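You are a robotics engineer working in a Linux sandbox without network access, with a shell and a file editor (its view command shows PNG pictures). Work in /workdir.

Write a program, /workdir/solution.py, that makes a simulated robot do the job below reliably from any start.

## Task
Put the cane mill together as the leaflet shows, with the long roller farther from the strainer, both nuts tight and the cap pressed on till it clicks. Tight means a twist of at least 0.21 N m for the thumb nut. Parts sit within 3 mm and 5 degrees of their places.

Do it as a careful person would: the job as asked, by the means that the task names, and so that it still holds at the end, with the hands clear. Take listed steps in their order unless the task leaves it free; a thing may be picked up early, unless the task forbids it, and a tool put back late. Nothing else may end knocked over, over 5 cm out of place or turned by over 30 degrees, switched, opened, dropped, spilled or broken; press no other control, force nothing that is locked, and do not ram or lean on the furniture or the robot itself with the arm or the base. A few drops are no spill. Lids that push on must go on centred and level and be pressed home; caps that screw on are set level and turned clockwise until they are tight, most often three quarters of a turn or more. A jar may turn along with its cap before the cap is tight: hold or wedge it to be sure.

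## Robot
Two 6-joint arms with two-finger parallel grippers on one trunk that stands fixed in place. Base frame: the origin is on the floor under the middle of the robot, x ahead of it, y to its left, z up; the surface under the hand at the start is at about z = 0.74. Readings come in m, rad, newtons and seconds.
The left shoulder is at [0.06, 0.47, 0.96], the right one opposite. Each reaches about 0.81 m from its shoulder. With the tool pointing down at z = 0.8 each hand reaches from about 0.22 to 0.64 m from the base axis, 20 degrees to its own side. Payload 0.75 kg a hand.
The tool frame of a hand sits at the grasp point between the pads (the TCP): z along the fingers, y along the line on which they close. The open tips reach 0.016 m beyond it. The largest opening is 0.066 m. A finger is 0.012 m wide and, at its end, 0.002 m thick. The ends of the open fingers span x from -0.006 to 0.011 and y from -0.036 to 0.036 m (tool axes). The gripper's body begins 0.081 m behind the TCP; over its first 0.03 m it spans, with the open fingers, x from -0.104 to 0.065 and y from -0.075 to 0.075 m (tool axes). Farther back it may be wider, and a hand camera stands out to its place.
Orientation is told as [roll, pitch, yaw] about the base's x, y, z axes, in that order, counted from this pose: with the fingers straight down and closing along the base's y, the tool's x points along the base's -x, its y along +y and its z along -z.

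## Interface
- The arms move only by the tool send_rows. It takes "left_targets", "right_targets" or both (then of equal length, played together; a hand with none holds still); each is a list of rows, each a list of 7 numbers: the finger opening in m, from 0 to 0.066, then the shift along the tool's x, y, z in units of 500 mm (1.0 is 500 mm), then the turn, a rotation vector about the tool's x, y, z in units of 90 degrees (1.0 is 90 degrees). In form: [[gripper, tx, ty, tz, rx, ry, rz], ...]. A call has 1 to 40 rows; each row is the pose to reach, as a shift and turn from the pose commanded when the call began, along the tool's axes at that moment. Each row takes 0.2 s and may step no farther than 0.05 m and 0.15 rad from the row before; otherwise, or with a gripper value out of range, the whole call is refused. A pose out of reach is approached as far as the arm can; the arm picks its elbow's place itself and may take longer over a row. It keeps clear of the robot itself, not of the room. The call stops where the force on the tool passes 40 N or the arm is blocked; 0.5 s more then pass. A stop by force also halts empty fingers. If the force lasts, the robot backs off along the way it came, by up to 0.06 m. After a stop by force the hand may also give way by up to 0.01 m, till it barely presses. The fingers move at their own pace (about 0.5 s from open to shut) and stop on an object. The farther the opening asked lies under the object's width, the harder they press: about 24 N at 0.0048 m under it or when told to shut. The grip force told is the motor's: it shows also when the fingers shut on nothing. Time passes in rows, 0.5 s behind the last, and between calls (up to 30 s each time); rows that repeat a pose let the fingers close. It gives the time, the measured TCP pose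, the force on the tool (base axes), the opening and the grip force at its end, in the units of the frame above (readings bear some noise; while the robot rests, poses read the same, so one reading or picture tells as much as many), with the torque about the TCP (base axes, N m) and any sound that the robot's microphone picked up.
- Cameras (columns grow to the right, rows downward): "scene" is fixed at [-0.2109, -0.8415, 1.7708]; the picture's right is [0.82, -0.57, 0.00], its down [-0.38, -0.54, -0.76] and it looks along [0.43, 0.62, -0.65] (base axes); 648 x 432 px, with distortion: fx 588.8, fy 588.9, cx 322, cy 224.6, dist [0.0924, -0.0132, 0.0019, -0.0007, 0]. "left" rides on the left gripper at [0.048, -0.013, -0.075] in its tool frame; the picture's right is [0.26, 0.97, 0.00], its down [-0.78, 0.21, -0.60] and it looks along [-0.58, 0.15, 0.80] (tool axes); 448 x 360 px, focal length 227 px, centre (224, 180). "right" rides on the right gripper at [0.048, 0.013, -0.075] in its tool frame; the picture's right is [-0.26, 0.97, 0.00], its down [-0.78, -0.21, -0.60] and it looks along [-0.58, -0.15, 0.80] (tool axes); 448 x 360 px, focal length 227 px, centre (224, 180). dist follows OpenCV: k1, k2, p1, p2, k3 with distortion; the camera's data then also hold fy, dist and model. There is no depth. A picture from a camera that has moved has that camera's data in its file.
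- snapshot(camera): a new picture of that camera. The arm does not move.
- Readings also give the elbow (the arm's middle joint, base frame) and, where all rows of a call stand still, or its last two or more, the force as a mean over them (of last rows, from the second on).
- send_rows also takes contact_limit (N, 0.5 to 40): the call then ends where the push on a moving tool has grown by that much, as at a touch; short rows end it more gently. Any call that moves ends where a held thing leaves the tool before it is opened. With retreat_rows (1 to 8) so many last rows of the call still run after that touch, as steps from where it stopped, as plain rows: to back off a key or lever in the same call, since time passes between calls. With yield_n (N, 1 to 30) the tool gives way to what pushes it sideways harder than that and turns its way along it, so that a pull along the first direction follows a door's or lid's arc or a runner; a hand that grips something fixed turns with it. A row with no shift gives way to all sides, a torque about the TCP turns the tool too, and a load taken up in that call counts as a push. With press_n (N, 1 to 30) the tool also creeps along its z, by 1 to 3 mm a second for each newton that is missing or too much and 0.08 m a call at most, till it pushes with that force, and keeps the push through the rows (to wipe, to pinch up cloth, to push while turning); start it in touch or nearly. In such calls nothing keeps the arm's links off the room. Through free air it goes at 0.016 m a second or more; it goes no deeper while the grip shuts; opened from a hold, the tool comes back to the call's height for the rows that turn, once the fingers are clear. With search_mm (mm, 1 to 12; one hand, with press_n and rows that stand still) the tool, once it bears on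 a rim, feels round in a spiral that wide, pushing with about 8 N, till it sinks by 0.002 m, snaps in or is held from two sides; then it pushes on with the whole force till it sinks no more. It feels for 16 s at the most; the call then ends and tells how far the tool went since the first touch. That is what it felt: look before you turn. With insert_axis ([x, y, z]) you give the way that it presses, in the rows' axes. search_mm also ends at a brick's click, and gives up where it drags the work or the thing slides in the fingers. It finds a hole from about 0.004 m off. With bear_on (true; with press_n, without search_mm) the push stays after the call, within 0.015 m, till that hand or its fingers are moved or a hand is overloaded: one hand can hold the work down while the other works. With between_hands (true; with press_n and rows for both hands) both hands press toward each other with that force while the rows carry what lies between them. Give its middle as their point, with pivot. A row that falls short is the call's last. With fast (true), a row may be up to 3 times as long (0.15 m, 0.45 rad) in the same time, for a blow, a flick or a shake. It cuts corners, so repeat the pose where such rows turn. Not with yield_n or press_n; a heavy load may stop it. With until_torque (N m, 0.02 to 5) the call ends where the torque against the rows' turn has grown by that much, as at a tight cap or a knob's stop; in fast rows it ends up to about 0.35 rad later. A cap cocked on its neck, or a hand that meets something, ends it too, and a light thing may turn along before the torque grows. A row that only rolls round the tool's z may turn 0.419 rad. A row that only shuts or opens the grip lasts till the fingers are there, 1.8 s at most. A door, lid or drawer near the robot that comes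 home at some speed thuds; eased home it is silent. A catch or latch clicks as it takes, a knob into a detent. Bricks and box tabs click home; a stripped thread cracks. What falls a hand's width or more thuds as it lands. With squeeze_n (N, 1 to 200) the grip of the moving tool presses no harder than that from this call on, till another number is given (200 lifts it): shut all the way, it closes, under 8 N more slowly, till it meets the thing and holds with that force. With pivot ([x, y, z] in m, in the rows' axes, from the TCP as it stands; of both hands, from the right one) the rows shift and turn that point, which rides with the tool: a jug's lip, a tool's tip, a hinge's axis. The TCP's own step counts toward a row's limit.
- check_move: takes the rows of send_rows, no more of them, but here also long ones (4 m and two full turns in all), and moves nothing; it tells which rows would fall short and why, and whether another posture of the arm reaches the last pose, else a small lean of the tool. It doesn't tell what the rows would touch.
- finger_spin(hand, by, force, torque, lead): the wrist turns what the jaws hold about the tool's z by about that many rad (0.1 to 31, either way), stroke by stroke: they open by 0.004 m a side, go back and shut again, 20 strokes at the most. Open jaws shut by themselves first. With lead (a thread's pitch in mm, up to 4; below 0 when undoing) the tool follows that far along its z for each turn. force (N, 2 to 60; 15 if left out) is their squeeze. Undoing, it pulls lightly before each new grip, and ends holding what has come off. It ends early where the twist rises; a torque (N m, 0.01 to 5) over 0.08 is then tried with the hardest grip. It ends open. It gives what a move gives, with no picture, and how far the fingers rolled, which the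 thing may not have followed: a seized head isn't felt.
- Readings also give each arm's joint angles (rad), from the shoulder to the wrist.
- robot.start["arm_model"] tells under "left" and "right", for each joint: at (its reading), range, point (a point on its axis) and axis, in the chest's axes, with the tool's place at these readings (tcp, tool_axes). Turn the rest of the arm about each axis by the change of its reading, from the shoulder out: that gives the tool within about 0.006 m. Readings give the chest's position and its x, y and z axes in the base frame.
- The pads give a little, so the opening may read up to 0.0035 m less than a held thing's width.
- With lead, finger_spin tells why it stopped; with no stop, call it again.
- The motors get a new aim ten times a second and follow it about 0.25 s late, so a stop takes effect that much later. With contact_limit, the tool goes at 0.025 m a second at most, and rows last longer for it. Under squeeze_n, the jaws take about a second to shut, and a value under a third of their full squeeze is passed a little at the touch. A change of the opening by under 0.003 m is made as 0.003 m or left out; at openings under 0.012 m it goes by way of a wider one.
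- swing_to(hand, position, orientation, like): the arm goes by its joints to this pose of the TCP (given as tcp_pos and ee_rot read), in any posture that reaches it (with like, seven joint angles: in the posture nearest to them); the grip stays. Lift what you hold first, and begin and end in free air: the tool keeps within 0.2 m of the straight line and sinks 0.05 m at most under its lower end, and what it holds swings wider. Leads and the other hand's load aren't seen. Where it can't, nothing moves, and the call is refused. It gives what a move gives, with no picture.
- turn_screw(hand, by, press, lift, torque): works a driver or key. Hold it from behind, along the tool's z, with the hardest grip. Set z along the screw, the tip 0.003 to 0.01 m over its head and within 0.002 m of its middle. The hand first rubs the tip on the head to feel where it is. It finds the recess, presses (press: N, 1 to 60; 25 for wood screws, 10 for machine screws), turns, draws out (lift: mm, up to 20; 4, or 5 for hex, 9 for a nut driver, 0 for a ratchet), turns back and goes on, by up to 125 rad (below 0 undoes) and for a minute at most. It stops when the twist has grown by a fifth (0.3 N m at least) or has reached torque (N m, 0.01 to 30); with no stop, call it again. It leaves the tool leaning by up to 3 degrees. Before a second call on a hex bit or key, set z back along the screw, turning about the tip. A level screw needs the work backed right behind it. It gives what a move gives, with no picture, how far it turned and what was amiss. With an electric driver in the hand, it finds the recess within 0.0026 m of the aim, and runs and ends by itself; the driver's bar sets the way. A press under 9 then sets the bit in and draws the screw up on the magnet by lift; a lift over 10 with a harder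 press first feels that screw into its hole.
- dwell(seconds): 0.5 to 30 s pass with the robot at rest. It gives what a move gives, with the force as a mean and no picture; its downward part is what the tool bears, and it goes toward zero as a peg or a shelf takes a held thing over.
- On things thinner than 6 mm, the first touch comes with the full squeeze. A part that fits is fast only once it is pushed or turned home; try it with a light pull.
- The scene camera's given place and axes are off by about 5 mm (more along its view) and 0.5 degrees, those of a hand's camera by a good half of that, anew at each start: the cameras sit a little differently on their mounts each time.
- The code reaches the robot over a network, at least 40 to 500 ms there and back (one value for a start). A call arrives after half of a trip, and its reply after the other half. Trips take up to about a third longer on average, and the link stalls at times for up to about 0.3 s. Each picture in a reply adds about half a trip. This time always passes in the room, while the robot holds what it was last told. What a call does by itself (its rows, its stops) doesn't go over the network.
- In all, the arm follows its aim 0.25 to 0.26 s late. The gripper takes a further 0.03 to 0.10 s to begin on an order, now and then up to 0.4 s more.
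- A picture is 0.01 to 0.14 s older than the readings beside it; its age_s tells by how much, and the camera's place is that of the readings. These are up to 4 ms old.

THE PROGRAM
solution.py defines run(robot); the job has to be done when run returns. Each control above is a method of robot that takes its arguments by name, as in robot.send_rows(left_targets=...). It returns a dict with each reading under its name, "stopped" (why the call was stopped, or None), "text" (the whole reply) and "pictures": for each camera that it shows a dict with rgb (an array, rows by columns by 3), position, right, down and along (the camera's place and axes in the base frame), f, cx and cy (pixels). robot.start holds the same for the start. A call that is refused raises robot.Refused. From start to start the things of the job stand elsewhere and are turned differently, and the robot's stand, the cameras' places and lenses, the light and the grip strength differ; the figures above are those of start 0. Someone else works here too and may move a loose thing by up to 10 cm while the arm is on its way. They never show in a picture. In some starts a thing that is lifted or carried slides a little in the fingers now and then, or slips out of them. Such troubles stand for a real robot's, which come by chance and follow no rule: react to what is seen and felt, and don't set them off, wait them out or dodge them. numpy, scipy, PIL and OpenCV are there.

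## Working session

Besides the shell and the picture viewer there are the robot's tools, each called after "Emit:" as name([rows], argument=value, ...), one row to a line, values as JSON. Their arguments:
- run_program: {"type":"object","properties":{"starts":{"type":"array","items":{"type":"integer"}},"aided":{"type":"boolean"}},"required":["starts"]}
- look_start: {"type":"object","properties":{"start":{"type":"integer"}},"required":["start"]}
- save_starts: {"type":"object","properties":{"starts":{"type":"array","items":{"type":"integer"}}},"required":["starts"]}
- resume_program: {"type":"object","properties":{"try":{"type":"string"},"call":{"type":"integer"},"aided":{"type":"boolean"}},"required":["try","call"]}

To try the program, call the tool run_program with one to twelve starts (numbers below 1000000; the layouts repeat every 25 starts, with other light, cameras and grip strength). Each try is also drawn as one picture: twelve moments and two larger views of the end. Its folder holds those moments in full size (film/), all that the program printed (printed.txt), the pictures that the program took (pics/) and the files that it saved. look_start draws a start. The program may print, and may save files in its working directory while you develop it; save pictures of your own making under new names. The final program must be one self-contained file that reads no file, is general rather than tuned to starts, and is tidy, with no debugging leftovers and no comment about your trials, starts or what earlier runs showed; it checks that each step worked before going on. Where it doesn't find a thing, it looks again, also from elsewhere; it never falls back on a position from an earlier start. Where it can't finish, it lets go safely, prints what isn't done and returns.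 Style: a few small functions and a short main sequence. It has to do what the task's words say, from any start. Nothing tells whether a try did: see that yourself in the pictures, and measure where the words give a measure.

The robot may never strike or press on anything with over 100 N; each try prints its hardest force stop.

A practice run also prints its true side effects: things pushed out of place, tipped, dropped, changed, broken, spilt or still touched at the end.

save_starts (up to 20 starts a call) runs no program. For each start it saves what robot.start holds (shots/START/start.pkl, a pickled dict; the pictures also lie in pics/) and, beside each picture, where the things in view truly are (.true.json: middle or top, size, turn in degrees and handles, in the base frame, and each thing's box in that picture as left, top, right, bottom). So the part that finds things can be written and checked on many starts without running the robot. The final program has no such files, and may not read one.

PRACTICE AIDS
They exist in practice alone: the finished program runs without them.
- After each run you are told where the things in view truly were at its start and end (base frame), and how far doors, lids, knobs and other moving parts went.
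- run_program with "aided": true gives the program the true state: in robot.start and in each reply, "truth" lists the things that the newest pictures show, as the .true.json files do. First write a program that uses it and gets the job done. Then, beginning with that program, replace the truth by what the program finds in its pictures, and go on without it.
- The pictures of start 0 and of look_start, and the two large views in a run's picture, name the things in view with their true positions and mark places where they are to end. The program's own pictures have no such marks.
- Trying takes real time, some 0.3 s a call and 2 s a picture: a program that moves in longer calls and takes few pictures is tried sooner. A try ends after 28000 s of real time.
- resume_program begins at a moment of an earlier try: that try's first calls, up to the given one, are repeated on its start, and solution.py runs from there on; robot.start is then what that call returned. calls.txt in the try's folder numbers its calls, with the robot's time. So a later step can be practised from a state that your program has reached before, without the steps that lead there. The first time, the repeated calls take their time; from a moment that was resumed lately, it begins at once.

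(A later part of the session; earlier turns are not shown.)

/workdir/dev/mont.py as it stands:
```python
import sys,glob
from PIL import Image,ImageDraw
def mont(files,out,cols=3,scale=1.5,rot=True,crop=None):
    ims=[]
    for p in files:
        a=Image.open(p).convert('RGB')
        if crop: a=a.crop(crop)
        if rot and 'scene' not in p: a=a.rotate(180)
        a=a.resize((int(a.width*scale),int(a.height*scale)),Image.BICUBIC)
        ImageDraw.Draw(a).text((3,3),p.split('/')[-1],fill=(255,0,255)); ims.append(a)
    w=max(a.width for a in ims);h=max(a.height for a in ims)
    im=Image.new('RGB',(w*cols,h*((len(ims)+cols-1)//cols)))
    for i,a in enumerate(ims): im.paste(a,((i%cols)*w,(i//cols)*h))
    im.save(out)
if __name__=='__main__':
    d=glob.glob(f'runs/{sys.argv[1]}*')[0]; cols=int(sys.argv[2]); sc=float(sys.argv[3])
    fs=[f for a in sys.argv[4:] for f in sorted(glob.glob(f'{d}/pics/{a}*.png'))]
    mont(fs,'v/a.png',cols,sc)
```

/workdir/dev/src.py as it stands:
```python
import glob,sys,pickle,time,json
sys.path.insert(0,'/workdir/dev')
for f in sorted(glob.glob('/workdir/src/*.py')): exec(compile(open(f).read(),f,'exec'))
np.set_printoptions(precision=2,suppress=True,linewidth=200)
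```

Emit:
run_program(starts=[212,213,214,215,216,217,218,219,220,221,222,223], aided=false)

```text
start 212: the program ran to its end; ended at 2063 s after 792 calls; force stops 6, the hardest at 46 N; side effects: none; picture: runs/048_start212/film.png
truly, at the start (base frame, m): bronze bush middle [0.282, 0.433, 0.75], turned -29.0 degrees; bronze bush middle [0.278, 0.107, 0.75], turned -126.0 degrees; bronze bush middle [0.289, 0.301, 0.75], turned 165.0 degrees; bronze bush middle [0.283, -0.185, 0.75], turned -18.0 degrees; juice strainer middle [0.247, 0.006, 0.76], turned -114.0 degrees; feed guide middle [0.636, 0.052, 0.78], turned -47.0 degrees; long roller middle [0.672, 0.144, 0.818], turned 131.0 degrees; mill gear middle [0.38, -0.173, 0.751], turned -106.0 degrees; short roller middle [0.356, 0.21, 0.775], turned 92.0 degrees; mill gear middle [0.271, -0.308, 0.751], turned -30.0 degrees; mill bridge middle [0.365, 0.275, 0.745], turned -90.0 degrees; mill crank middle [0.526, -0.091, 0.769], turned 88.0 degrees; thumb nut middle [0.284, 0.363, 0.748], turned -42.0 degrees; thumb nut middle [0.394, -0.291, 0.748], turned -3.0 degrees; shaft cap middle [0.235, -0.077, 0.748], turned 155.0 degrees; cane mill base middle [0.402, 0.0, 0.82], turned -90.0 degrees
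truly, at the end (base frame, m): juice strainer middle [0.363, -0.072, 0.798], turned -28.0 degrees; feed guide middle [0.366, -0.001, 0.824], turned -94.0 degrees; long roller middle [0.416, 0.024, 0.868], turned 73.0 degrees; mill gear middle [0.414, -0.031, 0.907], turned -92.0 degrees; short roller middle [0.414, -0.03, 0.854], turned -92.0 degrees; mill gear middle [0.416, 0.023, 0.907], turned -107.0 degrees; mill bridge middle [0.415, -0.003, 0.881], turned -93.0 degrees; mill crank middle [0.365, 0.039, 0.945], turned 164.0 degrees; thumb nut middle [0.419, 0.088, 0.895], turned 7.0 degrees; thumb nut middle [0.41, -0.095, 0.895], turned 16.0 degrees; shaft cap middle [0.416, 0.024, 0.944], turned -103.0 degrees; roller holder middle [0.488, 0.279, 0.752], turned -92.0 degrees
crank: stopped in row 5 (right hand): the force on the tool passed its limit at 46 N (the readings are from after the stop); the commanded pose is now the measured one
crank: stopped in row 7 (right hand): the arm was blocked; the commanded pose is now the measured one
The mill is put together.

start 213: the program ran to its end; ended at 2501 s after 931 calls; force stops 0; side effects: none; picture: runs/048_start213/film.png
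truly, at the start (base frame, m): bronze bush middle [0.237, 0.193, 0.75], turned 46.0 degrees; bronze bush middle [0.589, 0.075, 0.75], turned 92.0 degrees; bronze bush middle [0.41, 0.105, 0.75], turned -16.0 degrees; bronze bush middle [0.469, -0.537, 0.75], turned 16.0 degrees; juice strainer middle [0.355, -0.396, 0.76], turned 123.0 degrees; feed guide middle [0.611, -0.006, 0.78], turned -150.0 degrees; long roller middle [0.318, 0.289, 0.818], turned 62.0 degrees; mill gear middle [0.567, -0.247, 0.751], turned -64.0 degrees; short roller middle [0.454, 0.29, 0.804], turned 71.0 degrees; mill gear middle [0.376, -0.256, 0.751], turned -17.0 degrees; mill bridge middle [0.419, 0.254, 0.745], turned -82.0 degrees; mill crank middle [0.49, -0.419, 0.769], turned 27.0 degrees; thumb nut middle [0.316, 0.377, 0.748], turned -7.0 degrees; thumb nut middle [0.29, -0.413, 0.748], turned 115.0 degrees; shaft cap middle [0.325, -0.012, 0.748], turned -6.0 degrees; cane mill base middle [0.452, -0.05, 0.82], turned -90.0 degrees
truly, at the end (base frame, m): bronze bush middle [0.47, -0.022, 0.885], turned 157.0 degrees; bronze bush middle [0.47, -0.076, 0.886], turned 31.0 degrees; juice strainer middle [0.425, -0.121, 0.792], turned -87.0 degrees; feed guide middle [0.421, -0.05, 0.824], turned -89.0 degrees; long roller middle [0.47, -0.022, 0.868], turned 161.0 degrees; short roller middle [0.47, -0.076, 0.854], turned -82.0 degrees; mill bridge middle [0.47, -0.049, 0.881], turned -90.0 degrees; mill crank middle [0.49, -0.419, 0.769], turned 27.0 degrees; thumb nut middle [0.47, 0.042, 0.895], turned 177.0 degrees; shaft cap middle [0.325, -0.012, 0.748], turned -6.0 degrees
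nut: the nut is not where it was
gear: the gear does not go home
gear: the gear does not go home
gear: the gear sits too high
gear: the gear sits too high
gear: the gear sits too high
gear: the gear sits too high
gear: the gear sits too high
gear: the gear sits too high
Not done: gear, crank, cap

start 214: the program ran to its end; ended at 2157 s after 868 calls; force stops 0; side effects: none; picture: runs/048_start214/film.png
truly, at the start (base frame, m): bronze bush middle [0.324, 0.243, 0.75], turned -165.0 degrees; bronze bush middle [0.345, 0.421, 0.75], turned -160.0 degrees; bronze bush middle [0.342, -0.189, 0.75], turned -154.0 degrees; bronze bush middle [0.379, -0.43, 0.75], turned -45.0 degrees; juice strainer middle [0.328, -0.1, 0.76], turned -62.0 degrees; feed guide middle [0.368, -0.015, 0.78], turned 54.0 degrees; long roller middle [0.335, 0.334, 0.818], turned 67.0 degrees; mill gear middle [0.379, -0.278, 0.751], turned -87.0 degrees; short roller middle [0.482, 0.248, 0.804], turned 25.0 degrees; mill gear middle [0.505, -0.376, 0.751], turned 118.0 degrees; mill bridge middle [0.384, 0.165, 0.745], turned 5.0 degrees; mill crank middle [0.509, -0.228, 0.769], turned -7.0 degrees; thumb nut middle [0.462, 0.468, 0.748], turned 8.0 degrees; thumb nut middle [0.503, -0.166, 0.748], turned 108.0 degrees; shaft cap middle [0.335, -0.364, 0.748], turned -69.0 degrees; cane mill base middle [0.502, 0.0, 0.82], turned -90.0 degrees
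truly, at the end (base frame, m): bronze bush middle [0.519, 0.027, 0.886], turned -83.0 degrees; juice strainer middle [0.473, -0.073, 0.792], turned -17.0 degrees; feed guide middle [0.471, 0.0, 0.824], turned -90.0 degrees; long roller middle [0.52, 0.027, 0.868], turned 147.0 degrees; mill gear middle [0.519, -0.027, 0.907], turned 172.0 degrees; short roller middle [0.519, -0.027, 0.854], turned 79.0 degrees; mill gear middle [0.52, 0.027, 0.907], turned -127.0 degrees; mill bridge middle [0.519, 0.0, 0.881], turned -90.0 degrees; mill crank middle [0.564, -0.002, 0.945], turned -33.0 degrees; thumb nut middle [0.52, 0.092, 0.895], turned -48.0 degrees; thumb nut middle [0.52, -0.092, 0.895], turned 115.0 degrees; shaft cap middle [0.52, 0.027, 0.944], turned -169.0 degrees
The mill is put together.

start 215: the program ran to its end; ended at 2253 s after 826 calls; force stops 0; side effects: none; picture: runs/048_start215/film.png
truly, at the start (base frame, m): bronze bush middle [0.621, 0.199, 0.75], turned 164.0 degrees; bronze bush middle [0.287, 0.09, 0.75], turned 8.0 degrees; bronze bush middle [0.332, 0.158, 0.75], turned 45.0 degrees; bronze bush middle [0.628, -0.252, 0.75], turned -49.0 degrees; juice strainer middle [0.315, -0.113, 0.76], turned 51.0 degrees; feed guide middle [0.295, 0.033, 0.78], turned 11.0 degrees; long roller middle [0.339, 0.268, 0.818], turned 135.0 degrees; mill gear middle [0.497, -0.223, 0.751], turned -39.0 degrees; short roller middle [0.602, 0.034, 0.804], turned 77.0 degrees; mill gear middle [0.589, -0.433, 0.751], turned 85.0 degrees; mill bridge middle [0.441, 0.221, 0.745], turned -95.0 degrees; mill crank middle [0.415, -0.362, 0.769], turned 114.0 degrees; thumb nut middle [0.267, 0.327, 0.748], turned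 68.0 degrees; thumb nut middle [0.291, -0.318, 0.748], turned -58.0 degrees; shaft cap middle [0.316, -0.401, 0.748], turned 161.0 degrees; cane mill base middle [0.452, -0.05, 0.82], turned -90.0 degrees
truly, at the end (base frame, m): bronze bush middle [0.47, -0.077, 0.885], turned 166.0 degrees; juice strainer middle [0.423, -0.122, 0.792], turned -25.0 degrees; feed guide middle [0.421, -0.05, 0.824], turned -89.0 degrees; long roller middle [0.47, -0.023, 0.868], turned -125.0 degrees; mill gear middle [0.47, -0.023, 0.907], turned -35.0 degrees; short roller middle [0.471, -0.077, 0.854], turned 139.0 degrees; mill gear middle [0.47, -0.077, 0.907], turned 140.0 degrees; mill bridge middle [0.47, -0.05, 0.881], turned 90.0 degrees; mill crank middle [0.515, -0.053, 0.945], turned -35.0 degrees; thumb nut middle [0.47, -0.142, 0.895], turned -87.0 degrees; thumb nut middle [0.47, 0.042, 0.895], turned 9.0 degrees; shaft cap middle [0.47, -0.023, 0.944], turned -50.0 degrees
bush: stopped in row 6 (left hand): the held thing left the tool; the commanded pose is now the measured one
The mill is put together.

start 216: the program ran to its end; ended at 2356 s after 837 calls; force stops 0; side effects: none; picture: runs/048_start216/film.png
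truly, at the start (base frame, m): bronze bush middle [0.273, 0.077, 0.75], turned -9.0 degrees; bronze bush middle [0.283, 0.363, 0.75], turned -113.0 degrees; bronze bush middle [0.248, 0.022, 0.75], turned -74.0 degrees; juice strainer middle [0.562, 0.287, 0.76], turned -109.0 degrees; feed guide middle [0.21, 0.211, 0.78], turned -91.0 degrees; long roller middle [0.654, 0.345, 0.818], turned -62.0 degrees; mill gear middle [0.558, -0.017, 0.751], turned 57.0 degrees; short roller middle [0.647, 0.505, 0.804], turned -40.0 degrees; mill gear middle [0.308, -0.226, 0.751], turned -19.0 degrees; mill bridge middle [0.372, 0.464, 0.745], turned -103.0 degrees; mill crank middle [0.413, -0.035, 0.769], turned 148.0 degrees; thumb nut middle [0.226, 0.378, 0.748], turned -107.0 degrees; thumb nut middle [0.534, -0.19, 0.748], turned 135.0 degrees; shaft cap middle [0.245, -0.091, 0.748], turned 75.0 degrees; roller holder middle [0.48, 0.475, 0.752], turned -90.0 degrees; cane mill base middle [0.402, 0.2, 0.82], turned -90.0 degrees
truly, at the end (base frame, m): juice strainer middle [0.374, 0.129, 0.792], turned -149.0 degrees; feed guide middle [0.371, 0.199, 0.824], turned -90.0 degrees; long roller middle [0.42, 0.227, 0.868], turned 176.0 degrees; mill gear middle [0.42, 0.227, 0.907], turned -3.0 degrees; short roller middle [0.42, 0.173, 0.854], turned 169.0 degrees; mill gear middle [0.42, 0.173, 0.907], turned 76.0 degrees; mill bridge middle [0.42, 0.2, 0.881], turned 90.0 degrees; mill crank middle [0.367, 0.231, 0.945], turned 176.0 degrees; thumb nut middle [0.42, 0.292, 0.895], turned -61.0 degrees; thumb nut middle [0.42, 0.108, 0.895], turned 72.0 degrees; shaft cap middle [0.42, 0.227, 0.944], turned 107.0 degrees; roller holder middle [0.48, 0.475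, 0.752], turned -90.0 degrees; cane mill base middle [0.402, 0.2, 0.82], turned -90.0 degrees
bush: stopped in row 6 (left hand): the held thing left the tool; the commanded pose is now the measured one
bush: stopped in row 6 (left hand): the held thing left the tool; the commanded pose is now the measured one
bush: the bush is not where it was
The mill is put together.

start 217: the program ran to its end; ended at 1924 s after 746 calls; force stops 0; side effects: none; picture: runs/048_start217/film.png
truly, at the start (base frame, m): bronze bush middle [0.278, -0.099, 0.75], turned -36.0 degrees; bronze bush middle [0.223, 0.165, 0.75], turned 46.0 degrees; bronze bush middle [0.446, -0.156, 0.75], turned 173.0 degrees; bronze bush middle [0.247, -0.204, 0.75], turned 28.0 degrees; juice strainer middle [0.301, 0.163, 0.76], turned -13.0 degrees; feed guide middle [0.264, 0.074, 0.78], turned 177.0 degrees; long roller middle [0.538, -0.027, 0.818], turned 69.0 degrees; mill gear middle [0.561, -0.251, 0.751], turned 33.0 degrees; short roller middle [0.287, 0.252, 0.804], turned 143.0 degrees; mill gear middle [0.422, -0.392, 0.751], turned -39.0 degrees; mill bridge middle [0.374, 0.248, 0.745], turned -85.0 degrees; mill crank middle [0.373, -0.224, 0.769], turned 163.0 degrees; thumb nut middle [0.35, 0.402, 0.748], turned 24.0 degrees; thumb nut middle [0.578, -0.103, 0.748], turned -120.0 degrees; shaft cap middle [0.251, -0.334, 0.748], turned -105.0 degrees; cane mill base middle [0.402, 0.0, 0.82], turned -90.0 degrees
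truly, at the end (base frame, m): bronze bush middle [0.42, 0.026, 0.885], turned 129.0 degrees; bronze bush middle [0.42, -0.028, 0.885], turned -79.0 degrees; feed guide middle [0.371, 0.0, 0.824], turned -90.0 degrees; long roller middle [0.42, 0.027, 0.868], turned -29.0 degrees; short roller middle [0.42, -0.028, 0.854], turned -107.0 degrees; mill bridge middle [0.42, 0.0, 0.881], turned -90.0 degrees; mill crank middle [0.467, 0.001, 0.945], turned -28.0 degrees; thumb nut middle [0.42, 0.092, 0.895], turned 12.0 degrees; roller holder middle [0.48, 0.275, 0.752], turned -90.0 degrees
The mill is put together.

start 218: the program ran to its end; ended at 2998 s after 1105 calls; force stops 0; side effects: none; picture: runs/048_start218/film.png
truly, at the start (base frame, m): bronze bush middle [0.335, 0.042, 0.75], turned -138.0 degrees; bronze bush middle [0.29, 0.152, 0.75], turned 3.0 degrees; bronze bush middle [0.333, -0.249, 0.75], turned -143.0 degrees; bronze bush middle [0.266, -0.143, 0.75], turned 54.0 degrees; juice strainer middle [0.614, -0.025, 0.76], turned -110.0 degrees; feed guide middle [0.586, -0.179, 0.78], turned 55.0 degrees; long roller middle [0.535, 0.393, 0.764], turned 6.0 degrees; mill gear middle [0.547, -0.334, 0.751], turned 91.0 degrees; short roller middle [0.593, 0.035, 0.764], turned -172.0 degrees; mill gear middle [0.422, -0.314, 0.751], turned -162.0 degrees; mill bridge middle [0.398, 0.277, 0.745], turned -78.0 degrees; mill crank middle [0.35, -0.473, 0.769], turned 122.0 degrees; thumb nut middle [0.271, -0.021, 0.748], turned 49.0 degrees; thumb nut middle [0.329, -0.124, 0.748], turned -108.0 degrees; shaft cap middle [0.46, -0.518, 0.748], turned 55.0 degrees; cane mill base middle [0.452, -0.1, 0.82],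 turned -90.0 degrees
truly, at the end (base frame, m): bronze bush middle [0.47, -0.127, 0.885], turned -31.0 degrees; bronze bush middle [0.469, -0.073, 0.885], turned -70.0 degrees; juice strainer middle [0.423, -0.173, 0.792], turned 118.0 degrees; feed guide middle [0.421, -0.1, 0.824], turned -90.0 degrees; long roller middle [0.469, -0.074, 0.868], turned 80.0 degrees; short roller middle [0.47, -0.127, 0.854], turned 117.0 degrees; mill gear middle [0.469, -0.127, 0.907], turned -153.0 degrees; mill bridge middle [0.469, -0.1, 0.881], turned -90.0 degrees; mill crank middle [0.459, -0.126, 0.947], turned -101.0 degrees; thumb nut middle [0.47, -0.008, 0.895], turned -119.0 degrees; thumb nut middle [0.47, -0.192, 0.895], turned -167.0 degrees; shaft cap middle [0.469, -0.074, 0.944], turned 111.0 degrees
short roller: the short roller is held the wrong way up
bridge: stopped in row 5 (right hand): the held thing left the tool; the commanded pose is now the measured one
The mill is put together.

start 219: the program ran to its end; ended at 1232 s after 446 calls; force stops 0; side effects: none; picture: runs/048_start219/film.png
truly, at the start (base frame, m): bronze bush middle [0.359, 0.262, 0.75], turned 82.0 degrees; bronze bush middle [0.396, 0.337, 0.75], turned 129.0 degrees; bronze bush middle [0.533, -0.463, 0.75], turned -27.0 degrees; bronze bush middle [0.36, -0.289, 0.75], turned 138.0 degrees; juice strainer middle [0.394, -0.033, 0.76], turned -154.0 degrees; feed guide middle [0.417, 0.2, 0.78], turned 95.0 degrees; long roller middle [0.493, 0.247, 0.818], turned -138.0 degrees; mill gear middle [0.682, -0.334, 0.751], turned 50.0 degrees; short roller middle [0.682, 0.091, 0.804], turned -53.0 degrees; mill gear middle [0.449, -0.297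, 0.751], turned -138.0 degrees; mill bridge middle [0.53, 0.25, 0.745], turned -93.0 degrees; mill crank middle [0.581, -0.184, 0.769], turned -24.0 degrees; thumb nut middle [0.51, 0.4, 0.748], turned -107.0 degrees; thumb nut middle [0.481, -0.196, 0.748], turned 4.0 degrees; shaft cap middle [0.393, -0.158, 0.748], turned 172.0 degrees; cane mill base middle [0.552, 0.0, 0.82], turned -90.0 degrees
truly, at the end (base frame, m): bronze bush middle [0.359, 0.262, 0.75], turned 82.0 degrees; bronze bush middle [0.396, 0.337, 0.75], turned 129.0 degrees; juice strainer middle [0.515, -0.073, 0.792], turned -125.0 degrees; feed guide middle [0.516, -0.001, 0.824], turned -93.0 degrees; long roller middle [0.566, 0.022, 0.868], turned 130.0 degrees; mill gear middle [0.682, -0.334, 0.751], turned 50.0 degrees; short roller middle [0.562, -0.032, 0.854], turned -90.0 degrees; mill gear middle [0.449, -0.297, 0.751], turned -138.0 degrees; mill bridge middle [0.53, 0.25, 0.745], turned -93.0 degrees; mill crank middle [0.581, -0.184, 0.769], turned -24.0 degrees; thumb nut middle [0.51, 0.4, 0.748], turned -107.0 degrees; thumb nut middle [0.481, -0.196, 0.748], turned 4.0 degrees; shaft cap middle [0.393, -0.158, 0.748], turned 172.0 degrees
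bush: stopped in row 7 (right hand): the held thing left the tool; the commanded pose is now the measured one
bridge: no bridge is within reach
bridge: no bridge is within reach
bridge: no bridge is within reach
bridge: no bridge is within reach
bridge: no bridge is within reach
bridge: no bridge is within reach
bridge: no bridge is within reach
bridge: no bridge is within reach
Not done: bridge, bush, bush, nut, nut, gear, gear, crank, cap

start 220: the program ran to its end; ended at 2271 s after 823 calls; force stops 0; side effects: none; picture: runs/048_start220/film.png
truly, at the start (base frame, m): bronze bush middle [0.345, 0.463, 0.75], turned 133.0 degrees; bronze bush middle [0.316, 0.065, 0.75], turned -137.0 degrees; bronze bush middle [0.351, -0.108, 0.75], turned 140.0 degrees; bronze bush middle [0.455, -0.171, 0.75], turned 65.0 degrees; juice strainer middle [0.348, -0.223, 0.76], turned -47.0 degrees; feed guide middle [0.666, 0.076, 0.78], turned -90.0 degrees; long roller middle [0.545, 0.483, 0.818], turned -145.0 degrees; mill gear middle [0.56, -0.362, 0.751], turned 30.0 degrees; short roller middle [0.342, 0.148, 0.804], turned -172.0 degrees; mill gear middle [0.426, -0.323, 0.751], turned -95.0 degrees; mill bridge middle [0.485, 0.304, 0.745], turned -99.0 degrees; mill crank middle [0.566, -0.243, 0.769], turned 1.0 degrees; thumb nut middle [0.4, 0.286, 0.748], turned 147.0 degrees; thumb nut middle [0.648, -0.129, 0.748], turned 46.0 degrees; shaft cap middle [0.393, 0.013, 0.748], turned 82.0 degrees; cane mill base middle [0.502, 0.05, 0.82], turned -90.0 degrees
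truly, at the end (base frame, m): juice strainer middle [0.474, -0.021, 0.792], turned 44.0 degrees; feed guide middle [0.471, 0.05, 0.824], turned -90.0 degrees; long roller middle [0.519, 0.077, 0.868], turned 106.0 degrees; mill gear middle [0.52, 0.023, 0.907], turned 29.0 degrees; short roller middle [0.52, 0.023, 0.854], turned -64.0 degrees; mill gear middle [0.519, 0.077, 0.907], turned -164.0 degrees; mill bridge middle [0.519, 0.05, 0.881], turned -90.0 degrees; mill crank middle [0.504, 0.129, 0.945], turned 106.0 degrees; thumb nut middle [0.52, 0.142, 0.895], turned -168.0 degrees; thumb nut middle [0.52, -0.042, 0.895], turned 35.0 degrees; shaft cap middle [0.519, 0.077, 0.944], turned 87.0 degrees; roller holder middle [0.58, 0.325, 0.752], turned -90.0 degrees
The mill is put together.

start 221: the program ran to its end; ended at 2307 s after 851 calls; force stops 0; side effects: none; picture: runs/048_start221/film.png
truly, at the start (base frame, m): bronze bush middle [0.482, 0.169, 0.75], turned 112.0 degrees; bronze bush middle [0.319, 0.222, 0.75], turned 69.0 degrees; bronze bush middle [0.33, -0.452, 0.75], turned -26.0 degrees; bronze bush middle [0.322, -0.119, 0.75], turned 73.0 degrees; juice strainer middle [0.364, -0.013, 0.76], turned 124.0 degrees; feed guide middle [0.367, 0.143, 0.78], turned 66.0 degrees; long roller middle [0.511, 0.283, 0.764], turned -109.0 degrees; mill gear middle [0.444, -0.348, 0.751], turned 6.0 degrees; short roller middle [0.399, 0.251, 0.804], turned 104.0 degrees; mill gear middle [0.345, -0.35, 0.751], turned -53.0 degrees; mill bridge middle [0.57, 0.403, 0.745], turned -130.0 degrees; mill crank middle [0.592, -0.246, 0.769], turned -171.0 degrees; thumb nut middle [0.391, 0.351, 0.748], turned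 163.0 degrees; thumb nut middle [0.517, -0.339, 0.748], turned 169.0 degrees; shaft cap middle [0.453, -0.243, 0.748], turned 62.0 degrees; cane mill base middle [0.502, -0.05, 0.82], turned -90.0 degrees
truly, at the end (base frame, m): bronze bush middle [0.519, -0.077, 0.885], turned 165.0 degrees; bronze bush middle [0.52, -0.023, 0.885], turned -39.0 degrees; juice strainer middle [0.474, -0.121, 0.792], turned 111.0 degrees; feed guide middle [0.47, -0.05, 0.824], turned -90.0 degrees; long roller middle [0.52, -0.023, 0.868], turned -29.0 degrees; short roller middle [0.519, -0.077, 0.854], turned 38.0 degrees; mill gear middle [0.519, -0.078, 0.907], turned -142.0 degrees; mill bridge middle [0.52, -0.05, 0.881], turned -90.0 degrees; mill crank middle [0.474, 0.003, 0.945], turned 151.0 degrees; thumb nut middle [0.52, 0.042, 0.895], turned -86.0 degrees; thumb nut middle [0.52, -0.142, 0.895], turned -135.0 degrees; shaft cap middle [0.52, -0.023, 0.944], turned -49.0 degrees
The mill is put together.

start 222: the program ran to its end; ended at 2447 s after 912 calls; force stops 0; side effects: none; picture: runs/048_start222/film.png
truly, at the start (base frame, m): bronze bush middle [0.352, 0.15, 0.75], turned -125.0 degrees; bronze bush middle [0.402, 0.281, 0.75], turned 65.0 degrees; bronze bush middle [0.334, -0.127, 0.75], turned -134.0 degrees; bronze bush middle [0.502, -0.162, 0.75], turned -176.0 degrees; juice strainer middle [0.339, 0.063, 0.76], turned -15.0 degrees; feed guide middle [0.447, -0.103, 0.78], turned -8.0 degrees; long roller middle [0.665, 0.36, 0.818], turned 38.0 degrees; mill gear middle [0.643, -0.116, 0.751], turned 180.0 degrees; short roller middle [0.632, 0.164, 0.804], turned 68.0 degrees; mill gear middle [0.511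, -0.279, 0.751], turned 92.0 degrees; mill bridge middle [0.488, 0.329, 0.745], turned -90.0 degrees; mill crank middle [0.389, -0.216, 0.769], turned -88.0 degrees; thumb nut middle [0.344, 0.449, 0.748], turned 51.0 degrees; thumb nut middle [0.418, -0.374, 0.748], turned 24.0 degrees; shaft cap middle [0.668, -0.279, 0.748], turned -3.0 degrees; cane mill base middle [0.502, 0.05, 0.82], turned -90.0 degrees
truly, at the end (base frame, m): juice strainer middle [0.473, -0.023, 0.792], turned -27.0 degrees; feed guide middle [0.47, 0.05, 0.824], turned -90.0 degrees; long roller middle [0.52, 0.076, 0.868], turned -83.0 degrees; mill gear middle [0.519, 0.022, 0.907], turned -173.0 degrees; short roller middle [0.519, 0.022, 0.854], turned 7.0 degrees; mill gear middle [0.519, 0.075, 0.907], turned 97.0 degrees; mill bridge middle [0.519, 0.049, 0.881], turned -90.0 degrees; mill crank middle [0.466, 0.069, 0.945], turned -173.0 degrees; thumb nut middle [0.52, 0.142, 0.895], turned 84.0 degrees; thumb nut middle [0.52, -0.042, 0.895], turned 155.0 degrees; shaft cap middle [0.519, 0.076, 0.944], turned -5.0 degrees; roller holder middle [0.58, 0.325, 0.752], turned -90.0 degrees
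long roller: the long roller does not go down
gear: stopped in row 12 (right hand): the held thing left the tool; the commanded pose is now the measured one
The mill is put together.

start 223: the program ran to its end; ended at 2355 s after 896 calls; force stops 1, the hardest at 40 N; side effects: none; picture: runs/048_start223/film.png
truly, at the start (base frame, m): bronze bush middle [0.446, 0.255, 0.75], turned 150.0 degrees; bronze bush middle [0.527, 0.102, 0.75], turned 100.0 degrees; bronze bush middle [0.418, -0.309, 0.75], turned -78.0 degrees; bronze bush middle [0.25, 0.048, 0.75], turned 18.0 degrees; juice strainer middle [0.304, -0.254, 0.76], turned -76.0 degrees; feed guide middle [0.377, 0.127, 0.78], turned 132.0 degrees; long roller middle [0.621, 0.045, 0.818], turned -36.0 degrees; mill gear middle [0.523, -0.316, 0.751], turned 69.0 degrees; short roller middle [0.477, 0.407, 0.804], turned -157.0 degrees; mill gear middle [0.53, -0.476, 0.751], turned -8.0 degrees; mill bridge middle [0.364, 0.384, 0.745], turned 91.0 degrees; mill crank middle [0.339, -0.407, 0.769], turned -54.0 degrees; thumb nut middle [0.322, 0.213, 0.748], turned 24.0 degrees; thumb nut middle [0.294, -0.081, 0.748], turned 164.0 degrees; shaft cap middle [0.467, -0.238, 0.748], turned -126.0 degrees; roller holder middle [0.53, 0.225, 0.752], turned -90.0 degrees
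truly, at the end (base frame, m): bronze bush middle [0.47, -0.076, 0.885], turned 113.0 degrees; juice strainer middle [0.425, -0.122, 0.792], turned -51.0 degrees; feed guide middle [0.42, -0.05, 0.824], turned -90.0 degrees; long roller middle [0.47, -0.022, 0.868], turned 2.0 degrees; mill gear middle [0.469, -0.023, 0.907], turned 2.0 degrees; short roller middle [0.47, -0.077, 0.854], turned 42.0 degrees; mill gear middle [0.47, -0.077, 0.907], turned 43.0 degrees; mill bridge middle [0.469, -0.049, 0.881], turned 90.0 degrees; mill crank middle [0.468, 0.031, 0.945], turned 92.0 degrees; thumb nut middle [0.47, -0.142, 0.895], turned -169.0 degrees; shaft cap middle [0.47, -0.022, 0.944], turned 137.0 degrees
guide: stopped in row 8 (left hand): the held thing left the tool; the commanded pose is now the measured one
guide: stopped in row 17 (right hand): the held thing left the tool; the commanded pose is now the measured one
The mill is put together.
```

```bash
cd /workdir; cat dev/ends.py; python dev/ends.py 048; ls runs/048_start212 | head; ls runs/048_start212/pics | wc -l
```

```text
import sys,glob,os
sys.path.insert(0,'/workdir/dev')
from mont import mont
from PIL import Image,ImageDraw
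fs=[]
for d in sorted(glob.glob(f'/workdir/runs/{sys.argv[1]}_*')):
    if 'put together' in open(d+'/printed.txt').read():
        f=sorted(glob.glob(d+'/pics/*.png'),key=lambda f:int(os.path.basename(f).split('_')[0]))[-1]
        g=f'/tmp/{d.split("_")[-1]}_{f.split("_")[-1]}'; Image.open(f).save(g); fs.append(g)
mont(fs,'/workdir/v/a.png',4,1.1)
calls.txt
film
film.png
pics
printed.txt
solution.py
358
```

View /workdir/runs/048_start212/film.png

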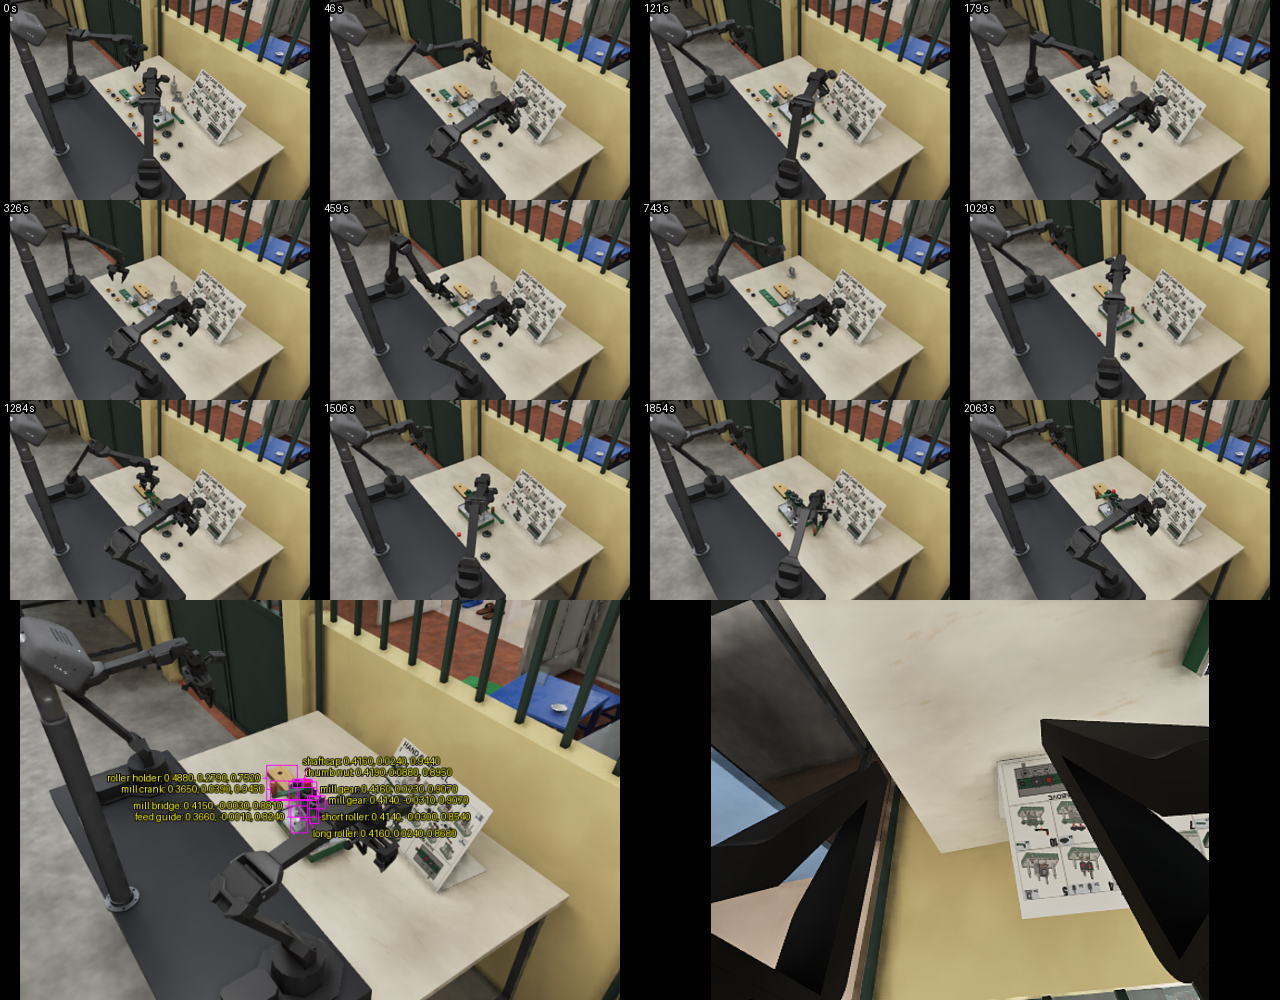

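View /workdir/v/a.png

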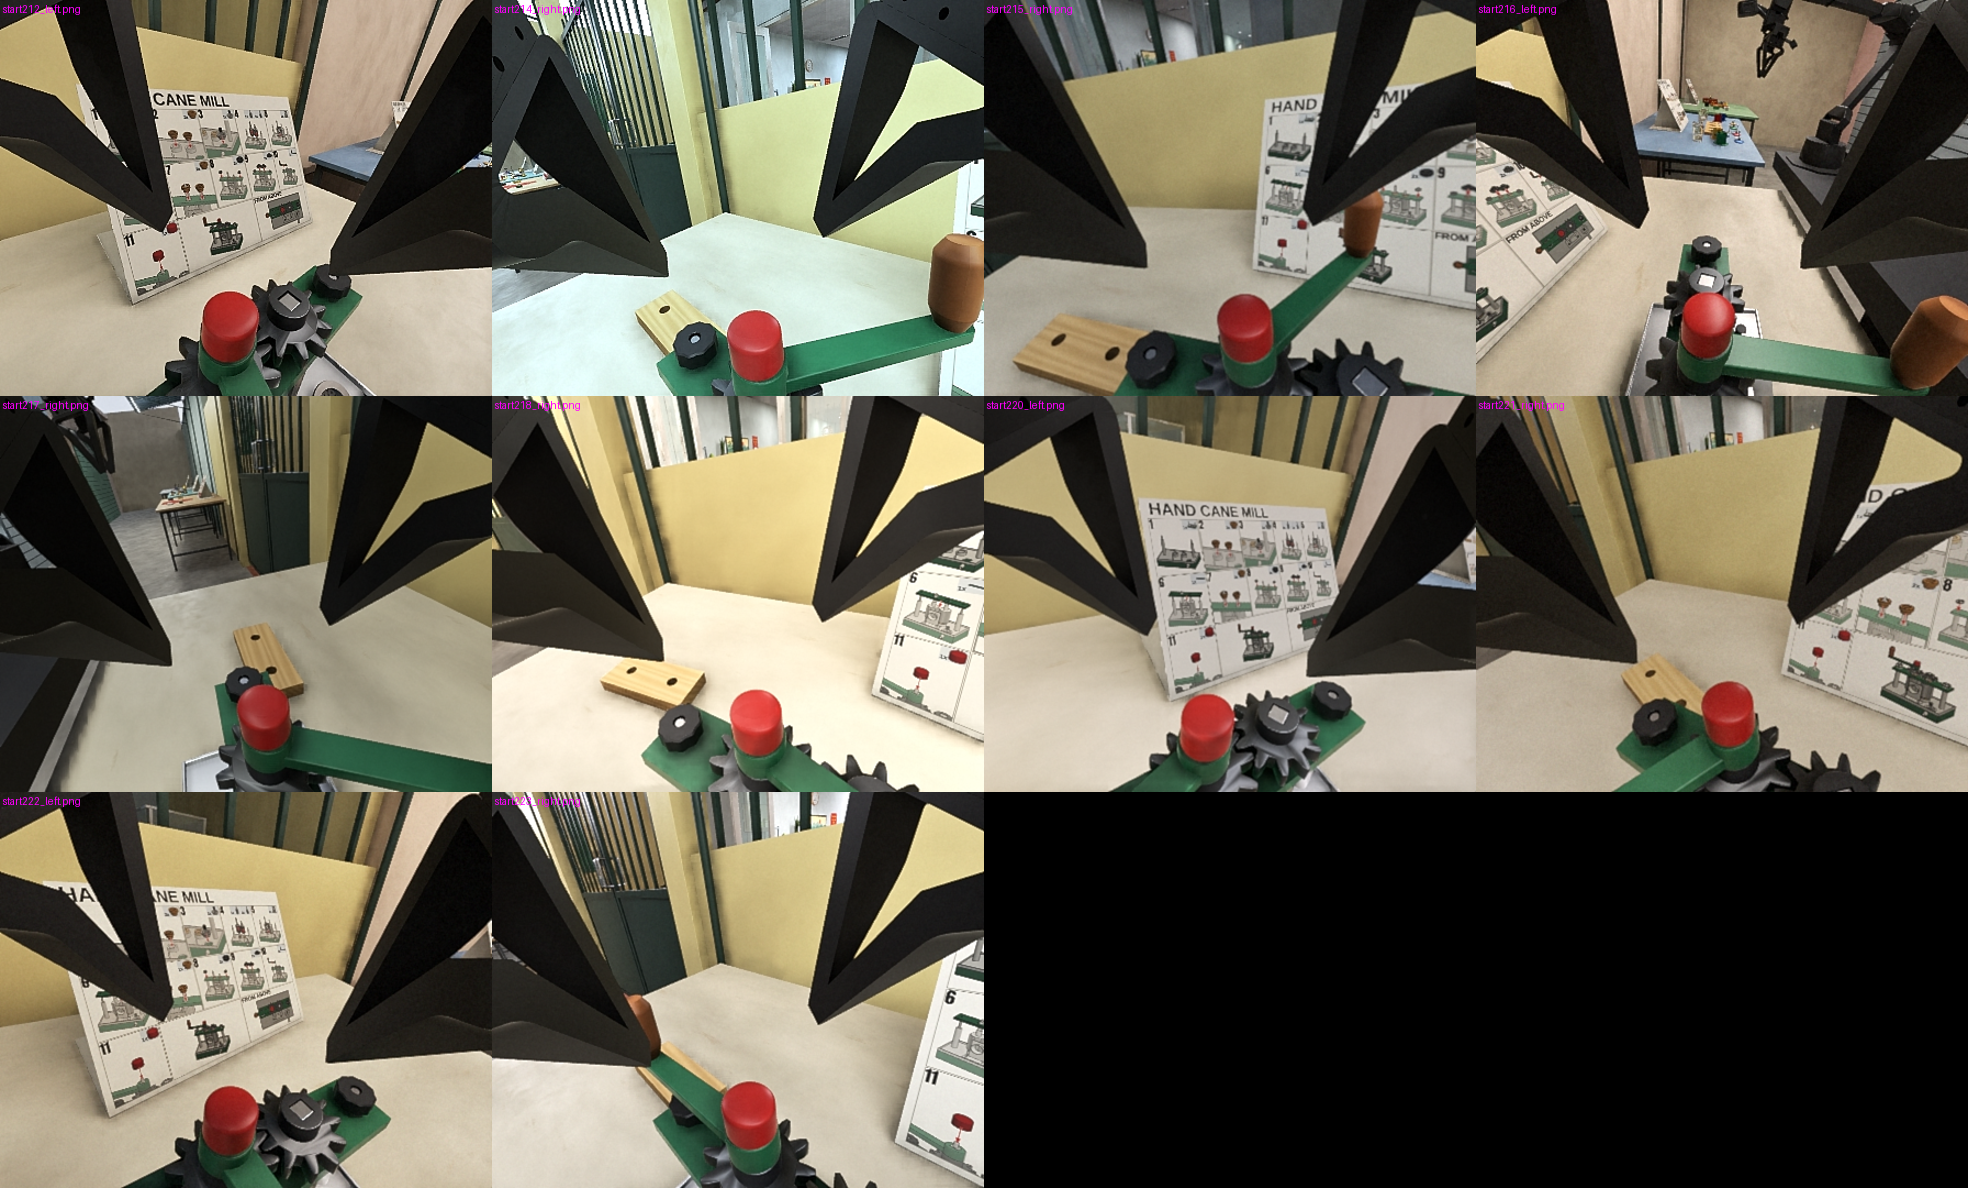

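```bash
cd /workdir && grep -n -i "stopped\|blocked" runs/048_start212/calls.txt | cut -c1-260; sed -n 1,3p runs/048_start212/calls.txt | cut -c1-300; cat dev/fr.py; cat dev/mont.py
```

```text
1 5.2 s send_rows
2 9.2 s send_rows
3 9.3 s snapshot
# offline views from the pictures of a try without logs
import pickle,glob,json,os,sys
from PIL import Image
exec(open('/workdir/dev/src.py').read())
exec(open('/workdir/dev/cal.py').read().split("from scipy.optimize import least_squares")[1])
np.set_printoptions(precision=1,suppress=True,linewidth=200)
def P(*a): print(*a)
def mm(d): return np.round(np.asarray(d)*1e3,1)
def note(*a): pass
def truth(*a): pass
class Fake: pass
def shots_of(run,a,b):
    out=[]
    for f in sorted(glob.glob(f'/workdir/runs/{run}/pics/*.png'),key=lambda f:int(os.path.basename(f).split('_')[0])):
        n,side=os.path.basename(f)[:-4].split('_')
        if a<=int(n)<=b and int(n):
            p=json.load(open(f[:-4]+'.json')); p['rgb']=np.array(Image.open(f).convert('RGB')); p['n']=int(n); p['side']=side; out.append(p)
    return out
def cell_of(start):
    r=Fake(); r.start=pickle.load(open(f'/workdir/shots/{start}/start.pkl','rb')); return Cell(r)
def views_from(cell,shots,width=OPEN):
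    out=[]
    for p in shots:
        arm=cell.arms[p['side']=='right']; arm.width=width; arm.q=arm.backward(camera_pose(p)@inverse(arm.given_mount)); v=arm.view(p,arm.q); v.call=p['n']; out.append(v)
    return out
def bearings(run,start):
    cell=cell_of(start); S=shots_of(run,0,120)[:32]
    for arm,s in zip(cell.arms,(S[:10],S[10:20])): print('mount',find_mount(arm,s))
    V=views_from(cell,S); mill,found=max(map(find_mill,(V[:10],V[10:20])),key=lambda s:s[1]); cell.mill=calibrate(cell.arms,V,mill)
    return cell,V
import sys,glob
from PIL import Image,ImageDraw
def mont(files,out,cols=3,scale=1.5,rot=True,crop=None):
    ims=[]
    for p in files:
        a=Image.open(p).convert('RGB')
        if crop: a=a.crop(crop)
        if rot and 'scene' not in p: a=a.rotate(180)
        a=a.resize((int(a.width*scale),int(a.height*scale)),Image.BICUBIC)
        ImageDraw.Draw(a).text((3,3),p.split('/')[-1],fill=(255,0,255)); ims.append(a)
    w=max(a.width for a in ims);h=max(a.height for a in ims)
    im=Image.new('RGB',(w*cols,h*((len(ims)+cols-1)//cols)))
    for i,a in enumerate(ims): im.paste(a,((i%cols)*w,(i//cols)*h))
    im.save(out)
if __name__=='__main__':
    d=glob.glob(f'runs/{sys.argv[1]}*')[0]; cols=int(sys.argv[2]); sc=float(sys.argv[3])
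    fs=[f for a in sys.argv[4:] for f in sorted(glob.glob(f'{d}/pics/{a}*.png'))]
    mont(fs,'v/a.png',cols,sc)
```

```bash
cd /workdir && ls runs/048_start213/pics/*.png | sed 's/.*\///' | sort -n | tail -75 | tr '\n' ' '; echo; ls runs/048_start219/pics/*.png | sed 's/.*\///' | sort -n | sed -n 30,75p | tr '\n' ' '; echo;  ls runs/048_start212/pics/*.png | sed 's/.*\///' | sort -n | tail -50 | tr '\n' ' '
```

```text
698_right.png 703_right.png 705_right.png 710_right.png 713_right.png 715_right.png 720_right.png 725_right.png 733_right.png 737_right.png 739_right.png 744_right.png 747_right.png 751_right.png 757_right.png 759_right.png 767_right.png 770_right.png 775_right.png 784_right.png 793_right.png 803_right.png 805_right.png 807_right.png 810_right.png 813_right.png 816_right.png 819_right.png 822_right.png 827_right.png 836_right.png 845_right.png 855_right.png 859_right.png 861_right.png 864_right.png 867_right.png 870_right.png 873_right.png 876_right.png 882_right.png 884_right.png 887_right.png 890_right.png 894_right.png 897_right.png 900_right.png 906_right.png 908_right.png 911_right.png 914_right.png 917_right.png 920_right.png 923_right.png 927_right.png 929_right.png 933_right.png 936_right.png 939_right.png 943_right.png 946_right.png 950_right.png 952_right.png 955_right.png 958_right.png 961_right.png 965_right.png 968_right.png 973_right.png 976_right.png 979_right.png 982_right.png 985_right.png 989_right.png 992_right.png 
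088_left.png 091_left.png 095_left.png 098_left.png 101_left.png 103_left.png 108_right.png 122_right.png 125_right.png 129_right.png 132_right.png 136_right.png 139_right.png 141_right.png 147_right.png 152_right.png 155_right.png 161_right.png 167_right.png 177_right.png 181_right.png 183_right.png 189_right.png 192_right.png 195_right.png 202_right.png 207_right.png 217_right.png 221_right.png 223_right.png 227_right.png 230_right.png 232_right.png 237_right.png 241_right.png 247_left.png 249_left.png 253_left.png 257_left.png 266_right.png 268_right.png 274_right.png 277_right.png 279_right.png 288_right.png 294_right.png 
653_right.png 658_right.png 660_right.png 666_right.png 670_right.png 672_right.png 679_right.png 685_right.png 691_right.png 694_right.png 696_right.png 700_right.png 703_right.png 707_right.png 712_right.png 714_right.png 720_right.png 723_right.png 725_right.png 730_right.png 734_right.png 741_right.png 743_right.png 745_right.png 747_right.png 749_right.png 754_right.png 757_right.png 760_right.png 763_right.png 766_right.png 770_right.png 773_right.png 775_right.png 781_right.png 784_right.png 786_right.png 793_right.png 798_right.png 800_right.png 805_right.png 814_right.png 818_left.png 820_left.png 826_left.png 830_left.png 832_left.png 835_left.png 842_left.png 852_left.png 
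```

Emit:
save_starts(starts=[212,213,219])

```text
shots/212: start.pkl, pics/000_scene.true.json, pics/000_right.true.json, pics/000_left.true.json
shots/213: start.pkl, pics/000_scene.true.json, pics/000_right.true.json, pics/000_left.true.json
shots/219: start.pkl, pics/000_scene.true.json, pics/000_right.true.json, pics/000_left.true.json
```

```bash
cd /workdir && python dev/mont.py 048_start213 4 1.1 698 705 715 725 733 739 747 757 767 775 784 803 807 827 855 894
```

```text
(no output)
```

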